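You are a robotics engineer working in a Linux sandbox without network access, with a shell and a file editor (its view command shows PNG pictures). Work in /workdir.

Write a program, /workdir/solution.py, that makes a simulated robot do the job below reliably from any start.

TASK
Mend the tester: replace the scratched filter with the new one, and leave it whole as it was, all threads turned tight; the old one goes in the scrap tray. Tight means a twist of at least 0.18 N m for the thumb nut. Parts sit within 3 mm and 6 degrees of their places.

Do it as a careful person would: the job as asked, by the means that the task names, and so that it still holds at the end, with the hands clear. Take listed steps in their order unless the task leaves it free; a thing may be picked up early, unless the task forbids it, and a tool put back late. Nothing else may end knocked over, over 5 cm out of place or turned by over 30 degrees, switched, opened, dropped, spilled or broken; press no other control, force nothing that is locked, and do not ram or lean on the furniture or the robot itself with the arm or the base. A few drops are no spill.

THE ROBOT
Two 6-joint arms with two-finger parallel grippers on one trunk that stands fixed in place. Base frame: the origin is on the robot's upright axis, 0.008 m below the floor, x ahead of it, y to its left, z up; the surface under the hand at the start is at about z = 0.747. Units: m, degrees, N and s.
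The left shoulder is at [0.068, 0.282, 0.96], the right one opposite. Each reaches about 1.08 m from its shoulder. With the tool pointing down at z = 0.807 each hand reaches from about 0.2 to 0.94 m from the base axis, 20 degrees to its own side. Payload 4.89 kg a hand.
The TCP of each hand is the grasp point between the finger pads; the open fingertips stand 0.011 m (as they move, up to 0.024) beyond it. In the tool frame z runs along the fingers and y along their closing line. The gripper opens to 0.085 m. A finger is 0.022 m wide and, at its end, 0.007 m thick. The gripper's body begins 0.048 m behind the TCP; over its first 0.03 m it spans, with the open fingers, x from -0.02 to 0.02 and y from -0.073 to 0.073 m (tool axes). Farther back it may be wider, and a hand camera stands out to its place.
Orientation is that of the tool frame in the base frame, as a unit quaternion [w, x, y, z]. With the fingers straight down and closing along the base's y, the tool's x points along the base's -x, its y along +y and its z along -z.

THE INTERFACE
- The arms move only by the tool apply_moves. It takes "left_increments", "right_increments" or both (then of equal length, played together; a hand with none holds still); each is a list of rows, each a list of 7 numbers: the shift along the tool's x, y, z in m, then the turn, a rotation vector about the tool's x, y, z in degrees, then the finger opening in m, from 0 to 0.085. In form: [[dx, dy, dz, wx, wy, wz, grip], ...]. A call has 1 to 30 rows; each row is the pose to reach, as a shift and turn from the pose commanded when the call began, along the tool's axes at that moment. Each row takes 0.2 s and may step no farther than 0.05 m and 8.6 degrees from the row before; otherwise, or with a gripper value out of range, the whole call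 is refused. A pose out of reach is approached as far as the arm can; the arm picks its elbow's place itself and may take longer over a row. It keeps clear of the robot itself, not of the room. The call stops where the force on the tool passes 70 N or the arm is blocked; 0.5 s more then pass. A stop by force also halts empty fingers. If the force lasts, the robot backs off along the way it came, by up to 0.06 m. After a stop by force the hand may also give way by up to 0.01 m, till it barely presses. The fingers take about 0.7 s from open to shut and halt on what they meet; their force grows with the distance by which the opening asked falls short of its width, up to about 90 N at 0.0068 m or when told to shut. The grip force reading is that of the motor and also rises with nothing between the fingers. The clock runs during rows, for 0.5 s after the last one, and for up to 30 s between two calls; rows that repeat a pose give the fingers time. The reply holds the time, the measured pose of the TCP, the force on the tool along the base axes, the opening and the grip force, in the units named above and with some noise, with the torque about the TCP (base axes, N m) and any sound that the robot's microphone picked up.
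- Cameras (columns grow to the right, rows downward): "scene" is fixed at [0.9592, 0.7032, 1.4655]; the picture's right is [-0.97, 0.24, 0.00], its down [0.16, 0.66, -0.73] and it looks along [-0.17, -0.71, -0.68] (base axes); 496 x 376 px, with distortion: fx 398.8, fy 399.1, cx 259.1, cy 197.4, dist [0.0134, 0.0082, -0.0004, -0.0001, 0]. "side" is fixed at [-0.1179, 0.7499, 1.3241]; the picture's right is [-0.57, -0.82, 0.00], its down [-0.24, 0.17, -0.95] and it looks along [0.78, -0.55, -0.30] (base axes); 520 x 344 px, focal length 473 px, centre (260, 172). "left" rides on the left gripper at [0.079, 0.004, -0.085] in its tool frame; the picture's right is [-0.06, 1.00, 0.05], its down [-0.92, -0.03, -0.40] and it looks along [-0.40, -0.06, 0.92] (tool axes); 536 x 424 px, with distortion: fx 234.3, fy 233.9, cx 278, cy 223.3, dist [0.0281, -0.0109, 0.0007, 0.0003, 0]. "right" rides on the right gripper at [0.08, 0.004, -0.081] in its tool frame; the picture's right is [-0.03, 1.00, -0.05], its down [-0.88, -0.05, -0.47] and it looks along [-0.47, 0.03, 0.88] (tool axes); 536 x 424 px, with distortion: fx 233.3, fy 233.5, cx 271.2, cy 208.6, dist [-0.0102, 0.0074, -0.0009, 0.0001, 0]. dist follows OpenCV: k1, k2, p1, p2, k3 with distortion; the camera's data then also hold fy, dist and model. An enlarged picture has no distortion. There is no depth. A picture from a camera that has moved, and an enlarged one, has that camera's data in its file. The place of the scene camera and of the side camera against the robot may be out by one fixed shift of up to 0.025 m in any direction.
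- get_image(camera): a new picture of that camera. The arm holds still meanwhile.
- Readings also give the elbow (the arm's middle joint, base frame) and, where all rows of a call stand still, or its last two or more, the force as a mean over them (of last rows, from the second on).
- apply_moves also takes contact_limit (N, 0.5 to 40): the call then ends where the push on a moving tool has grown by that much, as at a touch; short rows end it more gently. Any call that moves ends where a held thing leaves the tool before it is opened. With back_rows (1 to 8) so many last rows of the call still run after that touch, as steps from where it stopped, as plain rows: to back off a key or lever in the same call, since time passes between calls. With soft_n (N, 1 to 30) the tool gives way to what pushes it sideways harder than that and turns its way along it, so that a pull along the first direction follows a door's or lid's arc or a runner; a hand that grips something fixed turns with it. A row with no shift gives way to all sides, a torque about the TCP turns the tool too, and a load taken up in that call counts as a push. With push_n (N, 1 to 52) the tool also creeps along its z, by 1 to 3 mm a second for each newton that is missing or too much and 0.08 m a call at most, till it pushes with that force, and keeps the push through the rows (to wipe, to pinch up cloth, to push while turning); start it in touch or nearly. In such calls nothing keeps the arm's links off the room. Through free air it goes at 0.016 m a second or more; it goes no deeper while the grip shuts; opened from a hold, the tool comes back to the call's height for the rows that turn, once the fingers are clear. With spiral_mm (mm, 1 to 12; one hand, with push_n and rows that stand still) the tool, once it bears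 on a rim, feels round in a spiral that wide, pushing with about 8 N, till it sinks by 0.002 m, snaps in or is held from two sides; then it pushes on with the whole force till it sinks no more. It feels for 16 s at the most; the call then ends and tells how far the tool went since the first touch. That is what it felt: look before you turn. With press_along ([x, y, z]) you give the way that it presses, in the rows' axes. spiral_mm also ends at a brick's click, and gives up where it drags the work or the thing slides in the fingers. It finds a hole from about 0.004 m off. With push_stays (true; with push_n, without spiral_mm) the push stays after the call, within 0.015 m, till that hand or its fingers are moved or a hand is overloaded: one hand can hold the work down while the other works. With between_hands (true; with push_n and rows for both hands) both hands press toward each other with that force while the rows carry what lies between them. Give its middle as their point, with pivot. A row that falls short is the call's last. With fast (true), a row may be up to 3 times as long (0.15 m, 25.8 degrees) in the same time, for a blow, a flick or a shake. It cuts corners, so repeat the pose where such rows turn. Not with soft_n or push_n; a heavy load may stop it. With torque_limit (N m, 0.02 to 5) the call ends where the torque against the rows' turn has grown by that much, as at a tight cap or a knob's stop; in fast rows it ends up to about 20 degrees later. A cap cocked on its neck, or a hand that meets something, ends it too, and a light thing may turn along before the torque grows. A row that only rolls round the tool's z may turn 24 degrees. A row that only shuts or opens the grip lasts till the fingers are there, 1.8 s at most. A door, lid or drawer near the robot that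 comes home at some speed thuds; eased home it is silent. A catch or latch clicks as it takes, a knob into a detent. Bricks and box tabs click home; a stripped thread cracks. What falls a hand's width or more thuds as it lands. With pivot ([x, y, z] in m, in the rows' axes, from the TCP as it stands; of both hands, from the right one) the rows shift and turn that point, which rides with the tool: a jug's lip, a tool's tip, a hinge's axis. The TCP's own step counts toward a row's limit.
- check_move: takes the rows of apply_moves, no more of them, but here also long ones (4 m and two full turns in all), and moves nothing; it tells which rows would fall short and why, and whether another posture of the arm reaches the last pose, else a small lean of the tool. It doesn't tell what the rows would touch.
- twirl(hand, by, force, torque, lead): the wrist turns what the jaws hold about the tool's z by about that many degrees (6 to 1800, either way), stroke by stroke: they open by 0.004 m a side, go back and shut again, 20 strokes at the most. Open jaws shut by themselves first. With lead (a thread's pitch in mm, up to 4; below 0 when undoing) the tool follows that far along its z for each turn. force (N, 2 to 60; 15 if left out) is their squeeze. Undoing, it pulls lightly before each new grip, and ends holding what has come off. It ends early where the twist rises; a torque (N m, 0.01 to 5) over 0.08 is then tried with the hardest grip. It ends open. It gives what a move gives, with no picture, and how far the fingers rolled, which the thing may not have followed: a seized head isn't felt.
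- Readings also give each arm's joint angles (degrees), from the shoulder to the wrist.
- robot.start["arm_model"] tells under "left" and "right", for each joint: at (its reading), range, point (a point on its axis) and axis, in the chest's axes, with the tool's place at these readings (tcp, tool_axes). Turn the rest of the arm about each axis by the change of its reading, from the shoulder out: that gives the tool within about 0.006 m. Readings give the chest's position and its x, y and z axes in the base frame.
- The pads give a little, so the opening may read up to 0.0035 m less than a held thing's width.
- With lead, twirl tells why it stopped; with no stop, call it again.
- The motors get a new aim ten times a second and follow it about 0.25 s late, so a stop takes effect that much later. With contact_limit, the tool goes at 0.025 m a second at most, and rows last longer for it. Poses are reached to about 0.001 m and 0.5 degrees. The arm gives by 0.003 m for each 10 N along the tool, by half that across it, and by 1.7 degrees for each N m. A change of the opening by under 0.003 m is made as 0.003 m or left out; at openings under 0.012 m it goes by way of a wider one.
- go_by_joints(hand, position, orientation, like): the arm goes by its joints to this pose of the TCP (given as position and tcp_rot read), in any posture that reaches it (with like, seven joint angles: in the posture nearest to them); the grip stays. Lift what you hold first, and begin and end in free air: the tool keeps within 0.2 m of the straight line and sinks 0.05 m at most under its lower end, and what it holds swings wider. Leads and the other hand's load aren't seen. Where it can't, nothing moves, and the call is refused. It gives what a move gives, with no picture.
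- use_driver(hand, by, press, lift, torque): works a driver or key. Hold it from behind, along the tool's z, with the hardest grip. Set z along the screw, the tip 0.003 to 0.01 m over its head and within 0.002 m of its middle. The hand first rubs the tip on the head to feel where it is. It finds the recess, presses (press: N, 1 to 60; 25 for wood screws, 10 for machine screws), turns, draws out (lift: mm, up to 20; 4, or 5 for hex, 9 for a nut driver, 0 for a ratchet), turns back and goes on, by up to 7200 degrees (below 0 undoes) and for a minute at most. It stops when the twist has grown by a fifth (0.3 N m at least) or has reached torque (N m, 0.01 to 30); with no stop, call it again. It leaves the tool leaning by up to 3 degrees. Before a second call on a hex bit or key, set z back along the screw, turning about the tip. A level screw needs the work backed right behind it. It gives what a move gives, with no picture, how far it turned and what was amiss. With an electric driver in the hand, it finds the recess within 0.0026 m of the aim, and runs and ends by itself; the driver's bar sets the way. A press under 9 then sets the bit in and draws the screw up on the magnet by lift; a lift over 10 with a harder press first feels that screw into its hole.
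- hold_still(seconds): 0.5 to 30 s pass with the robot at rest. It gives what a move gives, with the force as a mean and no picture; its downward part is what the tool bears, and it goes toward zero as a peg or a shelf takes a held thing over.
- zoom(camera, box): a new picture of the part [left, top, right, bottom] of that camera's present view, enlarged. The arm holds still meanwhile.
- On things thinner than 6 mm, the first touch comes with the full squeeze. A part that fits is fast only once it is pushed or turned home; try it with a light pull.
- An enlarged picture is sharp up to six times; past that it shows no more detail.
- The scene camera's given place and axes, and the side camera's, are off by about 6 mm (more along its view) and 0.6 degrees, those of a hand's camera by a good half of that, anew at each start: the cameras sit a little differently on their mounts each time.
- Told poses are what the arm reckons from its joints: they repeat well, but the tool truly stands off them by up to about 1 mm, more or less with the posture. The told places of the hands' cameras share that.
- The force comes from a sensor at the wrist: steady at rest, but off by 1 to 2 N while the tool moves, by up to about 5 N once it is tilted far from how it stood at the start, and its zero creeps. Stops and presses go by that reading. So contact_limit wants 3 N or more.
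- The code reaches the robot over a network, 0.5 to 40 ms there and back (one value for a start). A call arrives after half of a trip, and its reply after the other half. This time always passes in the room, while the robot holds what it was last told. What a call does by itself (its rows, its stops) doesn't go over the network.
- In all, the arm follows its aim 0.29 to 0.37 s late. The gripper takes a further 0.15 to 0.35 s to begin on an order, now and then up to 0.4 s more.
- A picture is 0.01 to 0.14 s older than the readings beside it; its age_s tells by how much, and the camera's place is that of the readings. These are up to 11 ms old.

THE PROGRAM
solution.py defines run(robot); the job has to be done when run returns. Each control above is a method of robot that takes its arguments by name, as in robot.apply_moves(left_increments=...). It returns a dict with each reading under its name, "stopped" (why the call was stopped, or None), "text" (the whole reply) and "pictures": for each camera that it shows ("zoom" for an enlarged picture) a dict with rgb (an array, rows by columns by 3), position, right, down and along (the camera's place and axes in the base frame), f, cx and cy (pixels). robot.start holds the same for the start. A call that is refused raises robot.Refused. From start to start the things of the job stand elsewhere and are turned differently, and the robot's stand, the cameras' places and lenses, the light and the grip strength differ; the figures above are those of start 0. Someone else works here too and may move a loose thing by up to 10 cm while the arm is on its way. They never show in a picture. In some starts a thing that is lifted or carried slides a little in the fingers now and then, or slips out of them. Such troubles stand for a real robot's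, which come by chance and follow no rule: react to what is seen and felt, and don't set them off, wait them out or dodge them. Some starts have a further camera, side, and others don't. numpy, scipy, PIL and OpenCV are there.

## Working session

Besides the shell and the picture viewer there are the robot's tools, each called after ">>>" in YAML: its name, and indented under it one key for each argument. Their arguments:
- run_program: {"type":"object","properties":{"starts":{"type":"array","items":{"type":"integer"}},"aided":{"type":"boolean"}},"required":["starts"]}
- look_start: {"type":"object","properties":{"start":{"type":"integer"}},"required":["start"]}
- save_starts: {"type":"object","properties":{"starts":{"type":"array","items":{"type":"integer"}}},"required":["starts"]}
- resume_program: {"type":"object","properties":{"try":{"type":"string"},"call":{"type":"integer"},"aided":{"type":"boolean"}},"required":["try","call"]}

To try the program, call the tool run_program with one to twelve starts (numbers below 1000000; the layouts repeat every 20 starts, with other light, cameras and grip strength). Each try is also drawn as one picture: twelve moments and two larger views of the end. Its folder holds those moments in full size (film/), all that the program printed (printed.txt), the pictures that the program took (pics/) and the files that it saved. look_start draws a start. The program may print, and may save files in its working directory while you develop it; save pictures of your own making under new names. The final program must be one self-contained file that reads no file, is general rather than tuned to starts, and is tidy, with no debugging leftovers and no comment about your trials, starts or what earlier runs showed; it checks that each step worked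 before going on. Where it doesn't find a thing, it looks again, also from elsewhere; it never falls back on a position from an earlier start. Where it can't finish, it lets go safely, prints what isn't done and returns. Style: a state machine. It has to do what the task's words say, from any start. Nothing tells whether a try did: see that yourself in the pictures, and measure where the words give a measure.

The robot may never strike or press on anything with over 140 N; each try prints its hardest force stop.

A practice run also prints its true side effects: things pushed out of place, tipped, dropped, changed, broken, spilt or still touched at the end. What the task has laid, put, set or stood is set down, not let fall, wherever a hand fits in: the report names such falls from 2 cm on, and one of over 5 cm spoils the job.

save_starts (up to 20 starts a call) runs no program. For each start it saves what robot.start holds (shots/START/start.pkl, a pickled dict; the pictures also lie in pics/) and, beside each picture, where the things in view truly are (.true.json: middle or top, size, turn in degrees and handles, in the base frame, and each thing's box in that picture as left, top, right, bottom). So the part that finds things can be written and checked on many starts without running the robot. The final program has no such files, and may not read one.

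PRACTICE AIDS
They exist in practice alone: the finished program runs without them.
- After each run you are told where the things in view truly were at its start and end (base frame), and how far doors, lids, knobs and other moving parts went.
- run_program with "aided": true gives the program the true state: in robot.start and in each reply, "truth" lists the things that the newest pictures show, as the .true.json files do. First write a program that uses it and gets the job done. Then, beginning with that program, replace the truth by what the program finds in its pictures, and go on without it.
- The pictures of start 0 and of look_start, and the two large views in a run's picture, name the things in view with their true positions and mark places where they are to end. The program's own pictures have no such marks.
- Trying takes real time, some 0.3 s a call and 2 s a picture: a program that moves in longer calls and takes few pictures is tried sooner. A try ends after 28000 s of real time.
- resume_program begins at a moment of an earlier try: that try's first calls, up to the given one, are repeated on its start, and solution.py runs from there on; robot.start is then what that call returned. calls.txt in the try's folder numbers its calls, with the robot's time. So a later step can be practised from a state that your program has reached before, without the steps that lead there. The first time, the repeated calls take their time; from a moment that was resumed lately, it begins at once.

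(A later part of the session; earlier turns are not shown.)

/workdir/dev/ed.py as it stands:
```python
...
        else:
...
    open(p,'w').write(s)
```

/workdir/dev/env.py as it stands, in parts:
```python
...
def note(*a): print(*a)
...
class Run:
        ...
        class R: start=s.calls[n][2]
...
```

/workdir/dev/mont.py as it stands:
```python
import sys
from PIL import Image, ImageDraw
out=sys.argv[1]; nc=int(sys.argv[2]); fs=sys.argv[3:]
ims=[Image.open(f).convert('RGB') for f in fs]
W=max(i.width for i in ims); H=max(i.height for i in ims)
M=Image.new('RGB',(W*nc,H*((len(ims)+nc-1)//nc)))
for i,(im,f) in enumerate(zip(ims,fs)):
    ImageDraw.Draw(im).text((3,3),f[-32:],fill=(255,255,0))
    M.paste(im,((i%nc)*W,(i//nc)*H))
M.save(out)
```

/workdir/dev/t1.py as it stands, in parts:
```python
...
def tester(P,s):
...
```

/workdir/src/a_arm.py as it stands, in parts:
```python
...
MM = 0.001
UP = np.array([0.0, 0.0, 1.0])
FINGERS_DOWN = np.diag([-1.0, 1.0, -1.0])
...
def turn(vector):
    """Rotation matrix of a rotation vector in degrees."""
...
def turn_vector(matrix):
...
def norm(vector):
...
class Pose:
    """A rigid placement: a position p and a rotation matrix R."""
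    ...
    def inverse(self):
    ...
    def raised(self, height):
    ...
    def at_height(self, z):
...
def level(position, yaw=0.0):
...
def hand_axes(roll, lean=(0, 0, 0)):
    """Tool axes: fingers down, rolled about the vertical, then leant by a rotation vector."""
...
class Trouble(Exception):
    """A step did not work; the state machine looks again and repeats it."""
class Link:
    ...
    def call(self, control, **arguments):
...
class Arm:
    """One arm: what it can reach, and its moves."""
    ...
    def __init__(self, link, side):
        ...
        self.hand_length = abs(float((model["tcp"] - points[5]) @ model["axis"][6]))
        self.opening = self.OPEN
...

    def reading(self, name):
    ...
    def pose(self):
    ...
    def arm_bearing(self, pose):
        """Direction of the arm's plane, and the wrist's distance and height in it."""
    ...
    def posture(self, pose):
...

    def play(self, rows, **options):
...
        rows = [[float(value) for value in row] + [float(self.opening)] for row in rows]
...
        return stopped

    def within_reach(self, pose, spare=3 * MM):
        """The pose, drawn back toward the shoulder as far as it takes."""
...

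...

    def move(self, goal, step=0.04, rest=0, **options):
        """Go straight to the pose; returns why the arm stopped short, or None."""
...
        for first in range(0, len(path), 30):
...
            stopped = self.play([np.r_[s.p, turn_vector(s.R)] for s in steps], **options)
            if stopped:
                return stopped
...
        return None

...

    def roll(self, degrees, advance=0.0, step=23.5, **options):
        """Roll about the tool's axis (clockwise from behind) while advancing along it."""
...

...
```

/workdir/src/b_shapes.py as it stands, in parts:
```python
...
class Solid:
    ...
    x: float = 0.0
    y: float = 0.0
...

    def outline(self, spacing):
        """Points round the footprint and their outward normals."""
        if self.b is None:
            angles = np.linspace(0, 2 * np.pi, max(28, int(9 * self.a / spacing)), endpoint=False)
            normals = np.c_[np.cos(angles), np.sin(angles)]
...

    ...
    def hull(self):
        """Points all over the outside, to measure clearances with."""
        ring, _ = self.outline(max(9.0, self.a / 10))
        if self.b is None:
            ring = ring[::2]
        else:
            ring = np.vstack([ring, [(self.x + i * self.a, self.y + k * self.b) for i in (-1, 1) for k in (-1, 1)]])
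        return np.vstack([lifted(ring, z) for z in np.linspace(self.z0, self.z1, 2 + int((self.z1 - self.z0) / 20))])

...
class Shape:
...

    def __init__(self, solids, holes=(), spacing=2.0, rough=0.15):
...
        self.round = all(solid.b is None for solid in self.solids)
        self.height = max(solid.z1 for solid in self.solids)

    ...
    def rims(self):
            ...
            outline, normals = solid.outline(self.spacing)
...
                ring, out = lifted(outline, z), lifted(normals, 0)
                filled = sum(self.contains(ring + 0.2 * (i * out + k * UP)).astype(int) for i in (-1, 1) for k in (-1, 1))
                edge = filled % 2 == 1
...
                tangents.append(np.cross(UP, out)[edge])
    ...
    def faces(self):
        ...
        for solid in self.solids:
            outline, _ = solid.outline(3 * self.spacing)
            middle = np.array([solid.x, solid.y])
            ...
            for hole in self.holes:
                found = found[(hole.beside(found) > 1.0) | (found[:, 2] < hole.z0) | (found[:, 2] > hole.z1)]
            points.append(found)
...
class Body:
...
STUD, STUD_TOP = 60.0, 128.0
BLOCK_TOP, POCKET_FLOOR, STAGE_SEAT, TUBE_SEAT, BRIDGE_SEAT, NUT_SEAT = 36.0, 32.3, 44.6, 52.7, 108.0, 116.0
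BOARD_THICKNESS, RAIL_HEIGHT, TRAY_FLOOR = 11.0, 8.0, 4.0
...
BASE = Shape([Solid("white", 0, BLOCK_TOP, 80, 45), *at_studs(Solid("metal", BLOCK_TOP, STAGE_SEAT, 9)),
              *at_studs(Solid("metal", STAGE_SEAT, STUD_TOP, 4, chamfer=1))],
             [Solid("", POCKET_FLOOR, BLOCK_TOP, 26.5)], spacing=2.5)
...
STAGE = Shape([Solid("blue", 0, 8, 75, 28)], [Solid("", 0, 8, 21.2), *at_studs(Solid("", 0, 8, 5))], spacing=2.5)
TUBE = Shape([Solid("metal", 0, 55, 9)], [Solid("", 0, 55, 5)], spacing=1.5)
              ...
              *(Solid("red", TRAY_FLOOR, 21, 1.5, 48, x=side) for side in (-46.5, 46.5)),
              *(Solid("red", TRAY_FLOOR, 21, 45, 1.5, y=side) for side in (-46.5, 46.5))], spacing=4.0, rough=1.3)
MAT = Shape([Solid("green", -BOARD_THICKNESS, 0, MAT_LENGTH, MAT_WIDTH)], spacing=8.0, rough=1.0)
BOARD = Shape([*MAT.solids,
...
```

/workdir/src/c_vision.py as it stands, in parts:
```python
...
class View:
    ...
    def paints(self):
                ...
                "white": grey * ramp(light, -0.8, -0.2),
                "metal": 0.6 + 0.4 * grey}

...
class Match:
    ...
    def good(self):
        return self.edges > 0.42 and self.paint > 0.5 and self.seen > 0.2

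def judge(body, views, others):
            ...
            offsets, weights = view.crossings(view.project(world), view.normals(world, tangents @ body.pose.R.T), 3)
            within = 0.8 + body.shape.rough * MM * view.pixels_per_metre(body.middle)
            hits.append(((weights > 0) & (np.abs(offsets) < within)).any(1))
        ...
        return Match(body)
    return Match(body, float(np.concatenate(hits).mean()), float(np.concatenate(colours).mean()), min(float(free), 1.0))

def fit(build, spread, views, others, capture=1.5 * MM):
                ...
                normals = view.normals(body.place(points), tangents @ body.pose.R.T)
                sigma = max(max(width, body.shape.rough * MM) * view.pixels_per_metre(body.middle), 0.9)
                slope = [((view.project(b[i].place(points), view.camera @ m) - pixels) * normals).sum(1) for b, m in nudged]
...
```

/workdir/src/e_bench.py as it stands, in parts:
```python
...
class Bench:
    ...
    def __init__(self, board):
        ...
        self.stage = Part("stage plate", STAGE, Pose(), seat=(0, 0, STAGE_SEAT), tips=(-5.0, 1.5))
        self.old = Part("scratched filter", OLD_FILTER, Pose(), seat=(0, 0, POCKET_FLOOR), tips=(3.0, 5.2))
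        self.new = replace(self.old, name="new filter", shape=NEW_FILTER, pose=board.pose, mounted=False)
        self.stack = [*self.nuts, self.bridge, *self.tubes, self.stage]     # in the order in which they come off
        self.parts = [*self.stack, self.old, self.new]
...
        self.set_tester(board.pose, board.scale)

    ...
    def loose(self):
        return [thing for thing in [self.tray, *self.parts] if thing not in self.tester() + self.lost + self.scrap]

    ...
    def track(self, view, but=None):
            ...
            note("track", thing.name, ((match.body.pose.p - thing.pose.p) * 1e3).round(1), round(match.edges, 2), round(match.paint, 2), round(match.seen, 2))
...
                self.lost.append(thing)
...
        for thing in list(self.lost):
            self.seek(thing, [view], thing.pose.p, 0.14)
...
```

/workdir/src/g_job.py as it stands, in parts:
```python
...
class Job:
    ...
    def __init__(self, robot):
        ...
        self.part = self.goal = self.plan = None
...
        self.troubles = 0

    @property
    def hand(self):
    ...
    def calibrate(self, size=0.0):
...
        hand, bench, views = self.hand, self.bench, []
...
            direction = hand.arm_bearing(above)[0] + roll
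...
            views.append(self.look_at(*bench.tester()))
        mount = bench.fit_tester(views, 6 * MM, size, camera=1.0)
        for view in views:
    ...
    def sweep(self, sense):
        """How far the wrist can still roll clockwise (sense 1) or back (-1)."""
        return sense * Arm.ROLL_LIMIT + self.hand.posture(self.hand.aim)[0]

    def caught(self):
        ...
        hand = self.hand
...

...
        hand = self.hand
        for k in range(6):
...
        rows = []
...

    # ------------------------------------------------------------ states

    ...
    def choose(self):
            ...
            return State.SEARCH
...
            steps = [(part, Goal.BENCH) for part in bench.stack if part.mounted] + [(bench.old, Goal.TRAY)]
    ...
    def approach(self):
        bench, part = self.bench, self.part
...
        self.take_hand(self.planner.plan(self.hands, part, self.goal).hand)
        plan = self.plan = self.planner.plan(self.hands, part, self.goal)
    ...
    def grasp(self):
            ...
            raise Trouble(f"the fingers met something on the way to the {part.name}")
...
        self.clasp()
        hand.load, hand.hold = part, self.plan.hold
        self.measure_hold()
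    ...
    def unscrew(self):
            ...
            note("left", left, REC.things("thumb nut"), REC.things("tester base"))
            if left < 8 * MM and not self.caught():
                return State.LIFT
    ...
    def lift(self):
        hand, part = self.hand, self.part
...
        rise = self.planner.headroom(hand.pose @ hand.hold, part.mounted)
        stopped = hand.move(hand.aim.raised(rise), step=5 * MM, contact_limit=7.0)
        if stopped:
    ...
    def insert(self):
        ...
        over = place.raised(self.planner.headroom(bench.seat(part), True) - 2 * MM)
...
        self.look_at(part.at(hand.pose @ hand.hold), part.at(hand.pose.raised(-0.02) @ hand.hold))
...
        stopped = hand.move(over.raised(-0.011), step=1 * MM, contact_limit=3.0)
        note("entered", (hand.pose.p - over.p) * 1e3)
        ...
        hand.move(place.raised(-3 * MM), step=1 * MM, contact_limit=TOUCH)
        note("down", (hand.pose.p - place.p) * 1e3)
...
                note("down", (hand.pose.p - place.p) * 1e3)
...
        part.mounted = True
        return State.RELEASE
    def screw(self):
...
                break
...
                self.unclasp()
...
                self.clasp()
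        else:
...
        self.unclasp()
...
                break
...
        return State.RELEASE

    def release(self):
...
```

```bash
cd /workdir; R=$(ls -d runs/* | tail -1); cat $R/log.txt | cut -c1-150; python dev/mont.py dev/b.png 3 $(ls runs/007_start6/pics/*zoom.png | tail -2) $(ls $R/pics/*zoom.png | tail -1)
```

```text
   #309 t=576.5 r n=3 [0.0 0.0 -1.8|0 0 0|45.8] 703.3 -55.3 815.8 F 1.2 0.48 -1.6 Tz 0.01 w 50.5 39.5 j -50
[-0.01, 0.22, 0.01] [([0.704, -0.054, 0.797], -81.0, 0)] [([0.704, -0.054, 0.822], -82.0, 0)]
   #310 zoom right [219, 204, 365, 320]
   #311 t=577.9 r n=3 [0.0 0.0 0.0|0 0 3|45.8] 703.4 -55.2 816.2 F 0.83 0.14 -2.35 Tz 0.11 w 50.5 39.1 j -47
[0.0, 0.11, 0.11] [([0.704, -0.054, 0.797], -84.0, 0)] [([0.704, -0.054, 0.822], -82.0, 0)]
   #312 t=579.1 r n=3 [0.0 0.0 0.0|0 0 3|45.8] 703.5 -55.2 816.7 F 1.08 0.6 -0.93 Tz 0.14 w 50.5 39.3 j -44
[-0.05, 0.17, 0.14] [([0.704, -0.054, 0.798], -87.0, 0)] [([0.704, -0.054, 0.822], -82.0, 0)]
   #313 t=580.4 r n=3 [0.0 0.0 0.0|0 0 3|45.8] 703.4 -55.2 816.8 F 0.89 0.57 0.31 Tz 0.13 w 50.5 39.4 j -41
[-0.01, 0.13, 0.13] [([0.704, -0.054, 0.798], -90.0, 0)] [([0.704, -0.054, 0.822], -82.0, 0)]
   #314 t=581.7 r n=3 [0.0 0.0 0.0|0 0 -3|45.8] 703.5 -55.2 816.8 F 0.85 -0.01 0.15 Tz -0.17 w 50.5 39.1 j -43
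[0.0, 0.09, -0.17] [([0.704, -0.054, 0.798], -88.0, 0)] [([0.704, -0.054, 0.822], -82.0, 0)]
   #315 t=583.0 r n=3 [0.0 0.0 0.0|0 0 -3|45.8] 703.5 -55.2 816.8 F 0.96 0.08 0.12 Tz -0.16 w 50.5 39.3 j -46
[-0.02, 0.16, -0.16] [([0.704, -0.054, 0.798], -85.0, 0)] [([0.704, -0.054, 0.822], -82.0, 0)]
   #316 t=584.3 r n=3 [0.0 0.0 0.0|0 0 -3|45.8] 703.5 -55.3 816.7 F 1.03 -0.04 0.02 Tz -0.17 w 50.5 39.2 j -49
[-0.01, 0.13, -0.17] [([0.704, -0.054, 0.798], -82.0, 0)] [([0.704, -0.054, 0.822], -82.0, 0)]
   #317 t=585.5 r n=3 [0.0 0.0 0.0|0 0 -3|45.8] 703.5 -55.3 816.7 F 0.78 0.25 -0.26 Tz -0.14 w 50.5 39.0 j -52
[-0.01, 0.14, -0.14] [([0.704, -0.054, 0.798], -79.0, 0)] [([0.704, -0.054, 0.822], -82.0, 0)]
   #318 t=586.8 r n=3 [0.0 0.0 0.0|0 0 -3|45.8] 703.6 -55.3 816.7 F 0.94 0.16 0.15 Tz -0.13 w 50.5 39.1 j -55
[-0.06, 0.16, -0.13] [([0.704, -0.054, 0.798], -76.0, 0)] [([0.704, -0.054, 0.822], -82.0, 0)]
   #319 t=588.1 r n=3 [0.0 0.0 0.0|0 0 -3|45.8] 703.6 -55.3 816.7 F 1.1 0.13 -0.02 Tz -0.12 w 50.5 39.4 j -58
[-0.04, 0.14, -0.12] [([0.704, -0.054, 0.798], -73.0, 0)] [([0.704, -0.054, 0.822], -82.0, 0)]
   #320 t=589.4 r n=3 [0.0 0.0 0.0|0 0 8|45.8] 703.5 -55.3 816.6 F 0.91 0.38 0.09 Tz 0.16 w 50.5 39.7 j -51
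[-0.05, 0.2, 0.16] [([0.704, -0.054, 0.798], -80.0, 0)] [([0.704, -0.054, 0.822], -82.0, 0)]
   #321 t=590.7 r n=3 [0.0 0.0 0.0|0 2 0|45.8] 703.5 -54.9 816.9 F 2.89 2.48 -1.09 Tz 0.02 w 50.5 39.7 j -50
[0.02, 0.07, 0.02] [([0.704, -0.054, 0.798], -80.0, 1)] [([0.704, -0.054, 0.822], -82.0, 0)]
   #322 t=592.0 r n=3 [0.0 0.0 0.0|0 -4 0|45.8] 703.1 -56.1 816.9 F 0.6 -0.63 0.08 Tz 0.0 w 49.9 39.1 j -51
[-0.16, 0.24, 0.0] [([0.704, -0.054, 0.798], -80.0, 0)] [([0.704, -0.054, 0.822], -82.0, 0)]
   #323 t=593.2 r n=3 [0.0 0.0 0.0|0 2 0|45.8] 703.4 -55.5 816.9 F 1.44 0.92 0.11 Tz -0.06 w 49.9 39.5 j -50
[0.03, 0.04, -0.06] [([0.704, -0.054, 0.798], -80.0, 1)] [([0.704, -0.054, 0.822], -82.0, 0)]
   #324 t=594.5 r n=3 [0.0 0.0 -2.0|0 0 0|45.8] 703.5 -55.5 816.9 F 1.36 0.92 -4.06 Tz -0.01 w 49.9 39.0 j -50
[-0.03, 0.14, -0.01] [([0.704, -0.054, 0.798], -80.0, 1)] [([0.704, -0.054, 0.822], -82.0, 0)]
   #325 zoom right [220, 204, 365, 319]
   #326 t=595.9 r n=3 [0.0 0.0 3.8|0 0 0|45.8] 703.5 -55.5 816.9 F -0.28 -0.03 1.44 Tz -0.02 w 49.9 39.3 j -50
[-0.05, 0.07, -0.02] [([0.704, -0.054, 0.798], -80.0, 1)] [([0.704, -0.054, 0.822], -82.0, 0)]
   #327 t=597.1 r n=1 [0.0 0.0 0.0|0 0 0|60.0] 703.1 -55.5 815.6 F 0.74 0.13 0.92 Tz 0.0 w 60.0 0.1 j -50
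   #328 t=598.4 r n=3 [0.0 0.0 -0.5|0 0 0|60.0] 703.1 -55.5 815.6 F 1.0 0.2 0.12 Tz 0.01 w 60.0 0.2 j -50
[-0.05, 0.17, 0.01] [([0.704, -0.054, 0.798], -80.0, 1)] [([0.704, -0.054, 0.822], -82.0, 0)]
   #329 t=599.7 r n=1 [0.0 0.0 0.0|0 0 0|48.0] 703.1 -55.5 815.6 F 0.99 0.2 0.22 Tz 0.01 w 49.9 12.9 j -50
   #330 t=601.4 r n=5 [0.0 0.0 -4.0|0 0 0|48.0] 703.5 -55.4 819.7 F 1.11 0.35 -1.23 Tz 0.0 w 49.9 12.9 j -50
[-0.01, 0.17, 0.0] [([0.704, -0.054, 0.802], -80.0, 1)] [([0.704, -0.054, 0.822], -82.0, 0)]
real time 63 cpu 1
```

View /workdir/dev/b.png

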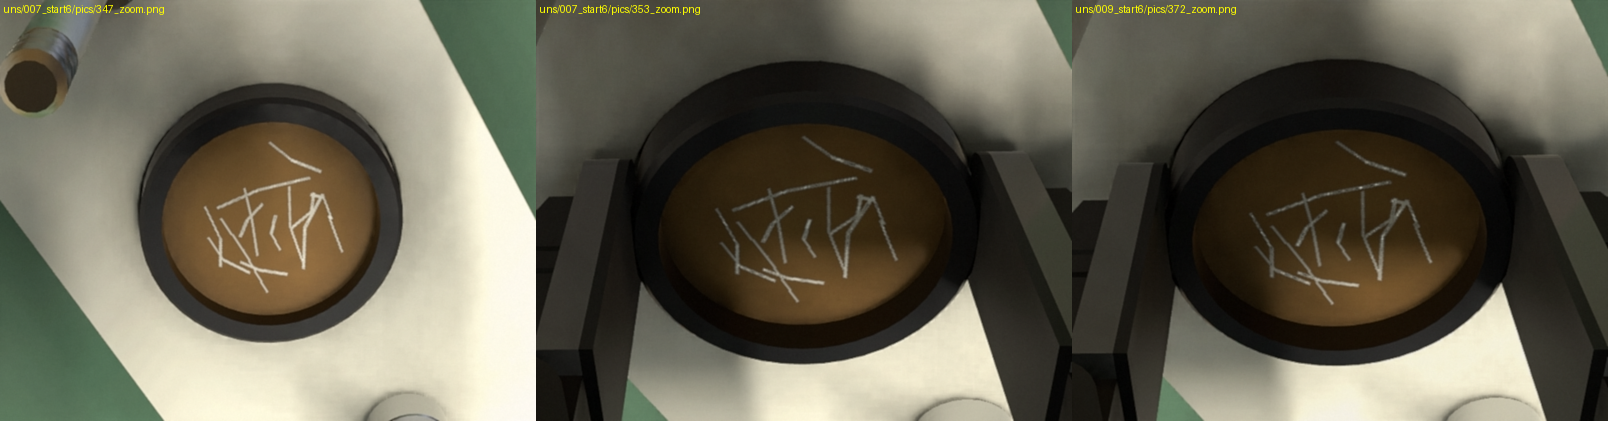

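```bash
cd /workdir && python - <<'E'
def edit(p,*pairs):
    s=open(p).read()
    for a,b in pairs:
        if isinstance(a,tuple):
            i=s.index(a[0]); k=s.index(a[1],i+1) if a[1] else len(s); s=s[:i]+b+s[k:]
        else:
            assert a in s,(p,a); s=s.replace(a,b)
    open(p,'w').write(s)
import inspect
open('dev/ed.py','w').write('''def edit(p,*pairs):
    p='/workdir/'+p; s=open(p).read()
    for a,b in pairs:
        if isinstance(a,tuple):
            i=s.index(a[0]); k=s.index(a[1],i+1) if a[1] else len(s); s=s[:i]+b+s[k:]
        else:
            assert a in s,(p,a); s=s.replace(a,b)
    open(p,'w').write(s)
''')
edit('src/a_arm.py',
("        self.opening = self.OPEN\n","        self.opening = self.OPEN\n        self.aim = self.pose     # the commanded pose, from which rows are reckoned\n"),
(("    def play(","    def within_reach"),'''    def play(self, rows, **options):
        """Play rows of shift and turn; returns why the arm stopped short, or None."""
        rows = [[float(value) for value in row] + [float(self.opening)] for row in rows]
        stopped = self.link.call("apply_moves", **{f"{self.side}_increments": rows}, **options)["stopped"]
        self.aim = self.pose if stopped else self.aim @ Pose(rows[-1][:3], turn(rows[-1][3:6]))
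        return stopped

'''),
(("    def move(self","    def roll("),'''    def move(self, goal, step=0.04, rest=0, **options):
        """Go straight to the pose; returns why the arm stopped short, or None."""
        path = self.line(self.aim, goal, step) + [goal] * rest
        for first in range(0, len(path), 30):
            steps = [self.aim.inverse() @ pose for pose in path[first:first + 30]]
            stopped = self.play([np.r_[s.p, turn_vector(s.R)] for s in steps], **options)
            if stopped:
                return stopped
        error = self.aim.inverse() @ self.pose
        share = 0.25 if norm(error.p) < 3 * MM else 1.0
        self.aim = self.aim @ Pose(share * error.p, turn(share * turn_vector(error.R)))
        return None

    def push(self, distance):
        """Shift along the tool's axis and come to rest; against something, each mm makes about 3 N."""
        return self.play([[0, 0, distance, 0, 0, 0]] * 2)

'''))
edit('src/b_shapes.py',
("    y: float = 0.0\n","    y: float = 0.0\n    chamfer: float = 0.0\n"),
("spacing=2.0):\n        self.solids, self.holes, self.spacing = list(solids), list(holes), spacing\n","spacing=2.0, rough=0.15):\n        self.solids, self.holes = list(solids), list(holes)\n        self.spacing, self.rough = spacing, rough     # between its edge points; by which its true edges may be off\n"),
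("            for z in (solid.z0, solid.z1):\n                ring","            for z, inward in ((solid.z0, UP), (solid.z1, -UP)):\n                ring"),
("points.append(ring[edge])","points.append(ring[edge] + inward * solid.chamfer)"),
("36.0, 32.0, 45.0, 53.0, 108.0, 116.0","36.0, 32.3, 44.6, 52.7, 108.0, 116.0"),
("Solid(\"metal\", STAGE_SEAT, STUD_TOP, 3.9)","Solid(\"metal\", STAGE_SEAT, STUD_TOP, 4, chamfer=1)"),
("BLOCK_TOP, 27)","BLOCK_TOP, 26.5)"),
(("FILTER = Shape","STAGE = "),'''NEW_FILTER, OLD_FILTER = (Shape([Solid("black", 0, 12, 26, chamfer=1), Solid(glass, 4, 8, 20.9)],
                                [Solid("", 8.1, 12, 21.1), Solid("", 0, 3.9, 21.1)]) for glass in ("black", "brass"))
'''),
("found[hole.distance(found) > 1.0]","found[(hole.beside(found) > 1.0) | (found[:, 2] < hole.z0) | (found[:, 2] > hole.z1)]"),
('Solid("", 0, 8, 21)','Solid("", 0, 8, 21.2)'),
("spacing=4.0)","spacing=4.0, rough=1.3)"),("spacing=8.0)","spacing=8.0, rough=1.0)"))
edit('src/c_vision.py',
("0.8 + 0.12 * MM * view","0.8 + body.shape.rough * MM * view"),
("max(width * view.pixels","max(max(width, body.shape.rough * MM) * view.pixels"),
('ramp(np.abs(warm), 0.45, 0.25) * ramp(np.abs(cool), 0.7, 0.4)','0.6 + 0.4 * grey'),
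("self.edges > 0.42 and self.paint > 0.35 and self.seen > 0.3","self.edges > 0.42 and self.paint > 0.5 and self.seen > 0.2"),
("min(free, 1.0)","min(float(free), 1.0)"))
edit('src/e_bench.py',
('"scratched filter", FILTER','"scratched filter", OLD_FILTER'),('name="new filter", pose','name="new filter", shape=NEW_FILTER, pose'),
("if thing not in self.tester() + self.lost]","if thing not in self.tester() + self.lost + self.scrap]"),
("        self.lost = [self.new, self.tray]\n","        self.lost, self.scrap = [self.new, self.tray], []\n"),
('''            if match.seen > 0.7 and not match.good:
                self.lost.append(thing)
''','''            if match.seen > 0.7 and (match.edges < 0.3 or match.paint < 0.4):
                self.lost.append(thing)
            elif match.seen > 0.5 and match.good and view.pixels_per_metre(thing.middle) > 1100:
                thing.pose = match.body.pose
'''))
edit('src/g_job.py',
("        self.scrapped = False\n","        self.tries = 0\n"),
("if not self.scrapped:","if not bench.scrap:"),
("        self.scrapped |= self.plan.goal is Goal.TRAY\n","        self.tries = 0\n        if self.plan.goal is Goal.TRAY:\n            self.bench.scrap.append(part)\n"),
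("        bench, part = self.bench, self.part\n        self.take_hand","        bench, part = self.bench, self.part\n        self.tries += 1\n        if self.tries > 5:\n            raise Trouble('loop')\n        self.take_hand"),
(('        """Learn how the camera',"        mount = bench.fit"),'''        """Learn how the camera sits on the hand, from views all round the tester."""
        hand, bench, views = self.hand, self.bench, []
        above = Pose(bench.base.pose.p, FINGERS_DOWN).at_height(bench.height(STUD_TOP))
        for roll, shift in ((100, (0.01, 0, 0.06)), (0, (-0.08, 0.11, 0.1)), (0, (-0.08, -0.11, 0.1)), (-100, (0.01, 0, 0.06))):
            direction = hand.arm_bearing(above)[0] + roll
            self.travel(hand.within_reach(Pose(level(above.p, direction)(shift), hand_axes(direction)), 8 * MM))
            views.append(self.look_at(*bench.tester()))
'''),
("        hand.settle(pick)\n",""),("        hand.move(over, step=0.015)\n        hand.settle(over)\n","        hand.move(over, step=0.015, rest=2)\n"),
("hand.move(hand.pose.raised(rise)","hand.move(hand.aim.raised(rise)"),("hand.move(hand.pose.at_height","hand.move(hand.aim.at_height"),
("self.hand.posture(self.hand.pose)[0]","self.hand.posture(self.hand.aim)[0]"),
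(("        before = hand.feel()","    # ------------------------------------------------------------ states"),'''        hand.push(-1.8 * MM)
        pull = self.idle - hand.feel()[2]
        note("pull", pull)
        if pull > 2.0:
            hand.push(1.8 * MM)
        return pull > 2.0

    def work_loose(self):
        """Twist and rock the filter out of its pocket, in which it may sit tight."""
        hand = self.hand
        for k in range(6):
            hand.play([[0, 0, -0.5 * MM, 0, 0, 0]] * 3)
        up, across = UP @ hand.aim.R, self.bench.base.pose.R[:, 1] @ hand.aim.R
        middle = hand.hold.p
        rows = []
        for row, phase in enumerate(np.linspace(0, 6 * np.pi, 25)[1:]):
            twist = 8 * np.sin(phase) * up
            rows.append(np.r_[middle - turn(twist) @ middle + 0.15 * MM * (row + 1) * up, twist])
        hand.play(rows)
        note("loose", self.idle - hand.feel()[2], REC.things("tester base"))

'''),
("        self.clasp()\n        hand.load, hand.hold","        self.idle = hand.feel()[2]\n        self.clasp()\n        hand.load, hand.hold"),
("if left < 4 * MM and not","if left < 8 * MM and not"),
("        rise = self.planner.headroom","        if part.mounted and part.seat[2] == POCKET_FLOOR:\n            self.work_loose()\n        rise = self.planner.headroom"),
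("        stopped = hand.move(over.raised(-0.011)","        self.idle = hand.feel()[2]\n        stopped = hand.move(over.raised(-0.011)"),
('''        note("down", (hand.pose.p - place.p) * 1e3)
''','''        note("down", (hand.pose.p - place.p) * 1e3)
        for k in range(4):
            if (hand.pose.p - place.p)[2] > 0.8 * MM:
                hand.push(1 * MM)
                note("down", (hand.pose.p - place.p) * 1e3)
        hand.move(hand.aim.at_height(hand.pose.p[2]))
'''),
('''        raise Trouble("to do")
''','''        hand, nut, bench = self.hand, self.part, self.bench
        seat = bench.seat(nut)
        twist = lambda: hand.reading("ft_torque")[2]
        zero = twist()
        hand.push(0.7 * MM)
        for _ in range(24):
            nut.pose = seat.at_height((hand.pose @ hand.hold).p[2])
            view = self.look_at(nut)
            match = refine(nut.at(seat.at_height(nut.pose.p[2])), [view], [], [0.1 * MM, 1 * MM, 2 * MM, 0, 0, 0], 2 * MM)
            left = match.body.pose.p[2] - seat.p[2]
            note("left", round(left * 1e3, 2), round(((hand.pose @ hand.hold).p[2] - seat.p[2]) * 1e3, 2), round(match.edges, 2), REC.things("thumb nut"), REC.things("tester base"))
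            free = (left - 1.0 * MM) / PITCH * 360
            sweep = min(self.sweep(1), free if free > 40 else 120)
            if hand.roll(sweep, sweep / 360 * PITCH, step=23.5 if free > 40 else 4.0, torque_limit=0.1):
                break
            if self.sweep(1) < 20:
                self.unclasp()
                hand.roll(self.sweep(-1))
                self.clasp()
        else:
            raise Trouble("the nut does not go on")
        note(REC.things("thumb nut"), REC.things("tester base"))
        self.unclasp()
        hand.roll(self.sweep(1) - Arm.ROLL_LIMIT)
        hand.grip(nut.width - 8 * MM)
        hand.push(6 * MM)
        for _ in range(30):
            hand.roll(2.0)
            note(REC.things("thumb nut"), REC.things("tester base"))
            if twist() - zero > TIGHT:
                break
        hand.roll(-0.5)
        hand.push(-6 * MM)
        nut.mounted = True
        return State.RELEASE
'''))
E
sed -i "s/'old',FILTER/'old',OLD_FILTER/" dev/t1.py; python dev/build.py; python dev/show.py 007_start4 c3 241 263 262; python - <<'E'
exec(open('/workdir/dev/env.py').read())
for S in (OLD_FILTER,BASE): print(sorted(set(map(tuple,np.c_[np.hypot(*S.rims[0][:,:2].T),S.rims[0][:,2]].round(1).tolist())))[:12], np.unique(S.faces[1],return_counts=True))
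E
```

```text
1530 lines
[(21.1, 0.0), (21.1, 3.9), (21.1, 8.1), (21.1, 12.0), (26.0, 1.0), (26.0, 11.0)] (array(['black', 'brass'], dtype='<U5'), array([117, 186]))
[(26.5, 32.3), (26.5, 36.0), (45.0, 0.0), (45.0, 36.0), (45.2, 0.0), (45.2, 36.0), (45.4, 0.0), (45.4, 36.0), (45.8, 0.0), (45.8, 36.0), (46.4, 0.0), (46.4, 36.0)] (array(['metal', 'white'], dtype='<U5'), array([1176,  588]))Traceback (most recent call last):
  File "/workdir/dev/show.py", line 9, in <module>
    else: ims.append(r.show(int(a.rstrip('b')),k,over,a.endswith('b')))
                     ~~~~~~^^^^^^^^^^^^^^^^^^^^^^^^^^^^^^^^^^^^^^^^^^^
  File "<string>", line 68, in show
  File "<string>", line 58, in job
  File "<string>", line 57, in persistent_load
KeyError: 'FILTER'
```

```bash
cd /workdir && python - <<'E'
exec(open('dev/ed.py').read())
edit('src/b_shapes.py',("def outline(self, spacing):","def outline(self, spacing, fewest=28):"),("max(28, int","max(fewest, int"),("solid.outline(3 * self.spacing)","solid.outline(3 * self.spacing, 4)"),
("""        ring, _ = self.outline(max(9.0, self.a / 10))
        if self.b is None:
            ring = ring[::2]
        else:
""","""        ring, _ = self.outline(max(9.0, self.a / 10) if self.b else 18.0, 14)
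        if self.b:
"""))
E
python dev/build.py; rm -rf runs/007_start0/film
```

```text
1528 lines
```

>>> run_program:
  starts: [4,6,0,2,11,13]
  aided: true

```text
start 4: the program ran to its end; ended at 514 s after 306 calls; force stops 0; side effects: pt stage is still touched; picture: runs/010_start4/film.png
truly, at the start (base frame, m): tester base middle [0.733, 0.089, 0.805], turned -92.0 degrees; new filter middle [0.694, -0.062, 0.749], turned -136.0 degrees; stage plate middle [0.733, 0.089, 0.79], turned -92.0 degrees; eyepiece bridge middle [0.733, 0.089, 0.857], turned -92.0 degrees; spacer tube middle [0.736, 0.147, 0.821], turned -92.0 degrees; spacer tube middle [0.731, 0.031, 0.821], turned -92.0 degrees; thumb nut middle [0.736, 0.147, 0.862], turned -92.0 degrees; thumb nut middle [0.731, 0.031, 0.862], turned -92.0 degrees; scratched filter middle [0.733, 0.089, 0.78], turned -92.0 degrees; scrap top [0.749, -0.195, 0.747], turned -101.0 degrees; yellow t-shirt middle [0.683, 0.567, 0.764], its own corners (two of the hem, then the upper outer ends) [[0.68, 0.646, 0.734], [0.687, 0.574, 0.734], [0.585, 0.519, 0.733], [0.761, 0.621, 0.733]], the middle of its top edge [0.66, 0.483, 0.737], 21% lying open; scrap tray middle [0.749, -0.195, 0.754], turned -101.0 degrees; teal cloth middle [0.662, -0.51, 0.756], its own corners [[0.658, -0.467, 0.737], [0.575, -0.476, 0.751], [0.638, -0.46, 0.786], [0.797, -0.516, 0.733]], 18% lying open
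truly, at the end (base frame, m): tester base middle [0.734, 0.09, 0.805], turned -92.0 degrees; new filter middle [0.734, 0.09, 0.78], turned -113.0 degrees; stage plate middle [0.734, 0.091, 0.87], turned -91.0 degrees; eyepiece bridge middle [0.612, 0.235, 0.762], turned -84.0 degrees; spacer tube middle [0.57, 0.112, 0.769], turned -99.0 degrees; spacer tube middle [0.641, 0.013, 0.769], turned -99.0 degrees; thumb nut middle [0.634, 0.104, 0.75], turned -128.0 degrees; thumb nut middle [0.597, -0.095, 0.75], turned 157.0 degrees; scratched filter middle [0.748, -0.196, 0.753], turned -115.0 degrees; scrap top [0.749, -0.195, 0.747], turned -101.0 degrees; work board middle [0.688, 0.017, 0.744], turned -84.0 degrees; leaflet middle [0.963, 0.032, 0.865], turned -91.0 degrees; scrap tray middle [0.749, -0.195, 0.754], turned -101.0 degrees; teal cloth middle [0.662, -0.51, 0.756], its own corners [[0.658, -0.467, 0.737], [0.575, -0.476, 0.751], [0.638, -0.46, 0.786], [0.797, -0.516, 0.733]], 18% lying open
insert: it does not go on

start 6: the program ran to its end; ended at 383 s after 206 calls; force stops 0; side effects: none; picture: runs/010_start6/film.png
truly, at the start (base frame, m): tester base middle [0.705, -0.054, 0.822], turned -82.0 degrees; new filter middle [0.735, -0.257, 0.765], turned -41.0 degrees; stage plate middle [0.705, -0.054, 0.807], turned -82.0 degrees; eyepiece bridge middle [0.705, -0.054, 0.874], turned -82.0 degrees; spacer tube middle [0.697, 0.004, 0.838], turned -82.0 degrees; spacer tube middle [0.713, -0.112, 0.838], turned -82.0 degrees; thumb nut middle [0.697, 0.004, 0.88], turned -82.0 degrees; thumb nut middle [0.713, -0.112, 0.88], turned -82.0 degrees; scratched filter middle [0.705, -0.054, 0.796], turned -82.0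 degrees; scrap top [0.662, -0.393, 0.763], turned 123.0 degrees; scrap tray middle [0.662, -0.393, 0.77], turned 123.0 degrees; teal cloth middle [0.577, -0.578, 0.772], its own corners [[0.582, -0.535, 0.754], [0.5, -0.525, 0.767], [0.565, -0.524, 0.802], [0.707, -0.615, 0.75]], 18% lying open; work board middle [0.696, -0.12, 0.761], turned -99.0 degrees
truly, at the end (base frame, m): tester base middle [0.705, -0.054, 0.822], turned -81.0 degrees; new filter middle [0.735, -0.257, 0.765], turned -41.0 degrees; stage plate middle [0.705, -0.054, 0.807], turned -81.0 degrees; eyepiece bridge middle [0.684, 0.126, 0.779], turned -99.0 degrees; spacer tube middle [0.696, 0.004, 0.838], turned -82.0 degrees; spacer tube middle [0.714, -0.112, 0.838], turned -81.0 degrees; thumb nut middle [0.651, -0.209, 0.767], turned 9.0 degrees; thumb nut middle [0.609, -0.016, 0.767], turned 20.0 degrees; scratched filter middle [0.705, -0.054, 0.796], turned -81.0 degrees; scrap top [0.662, -0.393, 0.763], turned 123.0 degrees; scrap tray middle [0.662, -0.393, 0.77], turned 123.0 degrees; work board middle [0.696, -0.12, 0.761], turned -99.0 degrees; teal cloth middle [0.577, -0.578, 0.772], its own corners [[0.582, -0.535, 0.754], [0.5, -0.525, 0.767], [0.565, -0.524, 0.802], [0.707, -0.615, 0.75]], 18% lying open; leaflet middle [0.974, -0.145, 0.881], turned -102.0 degrees
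approach: loop

start 0: the program ran to its end; ended at 438 s after 249 calls; force stops 0; side effects: none; picture: runs/010_start0/film.png
truly, at the start (base frame, m): tester base middle [0.877, 0.11, 0.818], turned -101.0 degrees; new filter middle [0.983, 0.058, 0.763], turned 33.0 degrees; stage plate middle [0.877, 0.11, 0.804], turned -101.0 degrees; eyepiece bridge middle [0.877, 0.11, 0.869], turned -101.0 degrees; spacer tube middle [0.889, 0.166, 0.833], turned -101.0 degrees; spacer tube middle [0.866, 0.055, 0.833], turned -101.0 degrees; thumb nut middle [0.889, 0.166, 0.874], turned 58.0 degrees; thumb nut middle [0.866, 0.055, 0.874], turned 120.0 degrees; scratched filter middle [0.877, 0.11, 0.794], turned -101.0 degrees; scrap top [0.909, -0.178, 0.762], turned -83.0 degrees
truly, at the end (base frame, m): tester base middle [0.878, 0.11, 0.818], turned -101.0 degrees; new filter middle [0.92, -0.016, 0.763], turned 36.0 degrees; stage plate middle [0.917, 0.304, 0.771], turned -86.0 degrees; eyepiece bridge middle [0.823, 0.298, 0.777], turned -87.0 degrees; spacer tube middle [0.784, 0.077, 0.784], turned -131.0 degrees; spacer tube middle [0.824, -0.086, 0.784], turned -101.0 degrees; thumb nut middle [0.795, -0.023, 0.765], turned -122.0 degrees; thumb nut middle [0.784, 0.166, 0.765], turned 89.0 degrees; scratched filter middle [0.909, -0.178, 0.767], turned -111.0 degrees; scrap top [0.909, -0.178, 0.762], turned -83.0 degrees; work board middle [0.886, 0.084, 0.759], turned -86.0 degrees; leaflet middle [1.137, 0.223, 0.88], turned -84.0 degrees; scrap tray middle [0.909, -0.178, 0.768], turned -83.0 degrees; teal cloth middle [0.925, -0.382, 0.771], its own corners [[0.915, -0.34, 0.752], [0.834, -0.36, 0.766], [0.894,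 -0.336, 0.801], [1.06, -0.371, 0.748]], 18% lying open
approach: the new filter is not where it was

start 2: the program ran to its end; ended at 302 s after 170 calls; force stops 0; side effects: none; picture: runs/010_start2/film.png
truly, at the start (base frame, m): tester base middle [0.64, -0.255, 0.815], turned -103.0 degrees; new filter middle [0.818, -0.251, 0.758], turned 127.0 degrees; stage plate middle [0.64, -0.255, 0.8], turned -103.0 degrees; eyepiece bridge middle [0.64, -0.255, 0.868], turned -103.0 degrees; spacer tube middle [0.654, -0.198, 0.831], turned -103.0 degrees; spacer tube middle [0.627, -0.312, 0.831], turned -103.0 degrees; thumb nut middle [0.654, -0.198, 0.875], turned 106.0 degrees; thumb nut middle [0.627, -0.312, 0.876], turned -21.0 degrees; scratched filter middle [0.64, -0.255, 0.789], turned -103.0 degrees; scrap top [0.651, -0.421, 0.756], turned 113.0 degrees; scrap tray middle [0.651, -0.421, 0.763], turned 113.0 degrees
truly, at the end (base frame, m): tester base middle [0.64, -0.255, 0.815], turned -103.0 degrees; new filter middle [0.818, -0.251, 0.758], turned 127.0 degrees; stage plate middle [0.64, -0.255, 0.8], turned -103.0 degrees; eyepiece bridge middle [0.731, 0.079, 0.772], turned -105.0 degrees; spacer tube middle [0.725, -0.085, 0.761], turned -18.0 degrees; spacer tube middle [0.627, -0.312, 0.831], turned -103.0 degrees; thumb nut middle [0.739, -0.308, 0.759], turned 34.0 degrees; thumb nut middle [0.555, -0.365, 0.759], turned -114.0 degrees; scratched filter middle [0.64, -0.255, 0.789], turned -103.0 degrees; work board middle [0.722, -0.153, 0.754], turned -106.0 degrees; leaflet middle [0.987, -0.235, 0.874], turned -102.0 degrees; scrap tray middle [0.651, -0.421, 0.763], turned 113.0 degrees
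carry: stopped on the way: stopped in row 5 (right hand): the held thing left the tool; the commanded pose is now the measured one

start 11: the program ran to its end; ended at 139 s after 71 calls; force stops 0; side effects: pt nut0 is still touched; picture: runs/010_start11/film.png
truly, at the start (base frame, m): tester base middle [0.607, 0.097, 0.801], turned -110.0 degrees; new filter middle [0.715, -0.129, 0.747], turned -82.0 degrees; stage plate middle [0.607, 0.097, 0.787], turned -110.0 degrees; eyepiece bridge middle [0.607, 0.097, 0.852], turned -110.0 degrees; spacer tube middle [0.626, 0.149, 0.817], turned -110.0 degrees; spacer tube middle [0.588, 0.044, 0.817], turned -110.0 degrees; thumb nut middle [0.626, 0.149, 0.857], turned -110.0 degrees; thumb nut middle [0.588, 0.044, 0.857], turned -1.0 degrees; scratched filter middle [0.607, 0.097, 0.777], turned -110.0 degrees; scrap top [0.622, -0.209, 0.746], turned -172.0 degrees; yellow t-shirt middle [0.612, 0.571, 0.763], its own corners (two of the hem, then the upper outer ends) [[0.609, 0.65, 0.733], [0.616, 0.578, 0.733], [0.512, 0.525, 0.733], [0.69, 0.624, 0.733]], the middle of its top edge [0.586, 0.488, 0.737], 21% lying open; scrap tray middle [0.622, -0.209, 0.752], turned -172.0 degrees; work board middle [0.606, 0.06, 0.743], turned -90.0 degrees
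truly, at the end (base frame, m): tester base middle [0.607, 0.097, 0.801], turned -110.0 degrees; new filter middle [0.715, -0.129, 0.747], turned -82.0 degrees; stage plate middle [0.607, 0.097, 0.787], turned -110.0 degrees; eyepiece bridge middle [0.607, 0.097, 0.852], turned -110.0 degrees; spacer tube middle [0.626, 0.149, 0.817], turned -110.0 degrees; spacer tube middle [0.588, 0.044, 0.817], turned -110.0 degrees; thumb nut middle [0.524, -0.019, 0.749], turned 141.0 degrees; thumb nut middle [0.588, 0.044, 0.857], turned -1.0 degrees; scratched filter middle [0.607, 0.097, 0.777], turned -110.0 degrees; scrap top [0.622, -0.209, 0.746], turned -172.0 degrees; work board middle [0.606, 0.06, 0.743], turned -90.0 degrees; scrap tray middle [0.622, -0.209, 0.752], turned -172.0 degrees; leaflet middle [0.874, 0.052, 0.864], turned -91.0 degrees; teal cloth middle [0.569, -0.505, 0.755], its own corners [[0.565, -0.462, 0.736], [0.482, -0.469, 0.75], [0.546, -0.455, 0.785], [0.704, -0.513, 0.732]], 18% lying open; work board middle [0.571, 0.04, 0.403], turned -92.0 degrees
set_down: something is in the way

start 13: the program ran to its end; ended at 339 s after 194 calls; force stops 0; side effects: pt spacer0 is still touched; picture: runs/010_start13/film.png
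truly, at the start (base frame, m): tester base middle [0.641, 0.283, 0.819], turned -75.0 degrees; new filter middle [0.676, 0.115, 0.764], turned -76.0 degrees; stage plate middle [0.641, 0.283, 0.805], turned -75.0 degrees; eyepiece bridge middle [0.641, 0.283, 0.87], turned -75.0 degrees; spacer tube middle [0.626, 0.338, 0.834], turned -75.0 degrees; spacer tube middle [0.655, 0.228, 0.834], turned -75.0 degrees; thumb nut middle [0.626, 0.338, 0.876], turned 134.0 degrees; thumb nut middle [0.655, 0.228, 0.875], turned -75.0 degrees; scratched filter middle [0.641, 0.283, 0.794], turned -75.0 degrees; scrap top [0.729, -0.011, 0.762], turned -51.0 degrees; scrap tray middle [0.729, -0.011, 0.769], turned -51.0 degrees; work board middle [0.648, 0.236, 0.76], turned -73.0 degrees; yellow t-shirt middle [0.605, 0.718, 0.78], its own corners (two of the hem, then the upper outer ends) [[0.591, 0.797, 0.749], [0.608, 0.726, 0.749], [0.513, 0.659, 0.749], [0.675, 0.782, 0.749]], the middle of its top edge [0.591, 0.633, 0.753], 21% lying open
truly, at the end (base frame, m): tester base middle [0.641, 0.283, 0.819], turned -75.0 degrees; new filter middle [0.676, 0.115, 0.764], turned -76.0 degrees; stage plate middle [0.641, 0.283, 0.805], turned -75.0 degrees; eyepiece bridge middle [0.537, 0.43, 0.777], turned -73.0 degrees; spacer tube middle [0.523, 0.291, 0.798], turned -73.0 degrees; spacer tube middle [0.655, 0.228, 0.834], turned -75.0 degrees; thumb nut middle [0.528, 0.291, 0.765], turned 26.0 degrees; thumb nut middle [0.583, 0.109, 0.765], turned 163.0 degrees; scratched filter middle [0.641, 0.283, 0.794], turned -75.0 degrees; scrap top [0.729, -0.011, 0.762], turned -51.0 degrees; work board middle [0.648, 0.236, 0.76], turned -73.0 degrees; scrap tray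 middle [0.729, -0.011, 0.769], turned -51.0 degrees; leaflet middle [0.947, 0.221, 0.88], turned -84.0 degrees; yellow t-shirt middle [0.605, 0.718, 0.78], its own corners (two of the hem, then the upper outer ends) [[0.591, 0.797, 0.749], [0.608, 0.726, 0.749], [0.513, 0.659, 0.749], [0.675, 0.782, 0.749]], the middle of its top edge [0.591, 0.633, 0.753], 21% lying open; work board middle [0.639, 0.187, 0.418], turned -84.0 degrees; teal cloth middle [0.714, -0.353, 0.771], its own corners [[0.704, -0.311, 0.753], [0.623, -0.33, 0.766], [0.684, -0.306, 0.801], [0.848, -0.342, 0.749]], 18% lying open
set_down: something is in the way
```

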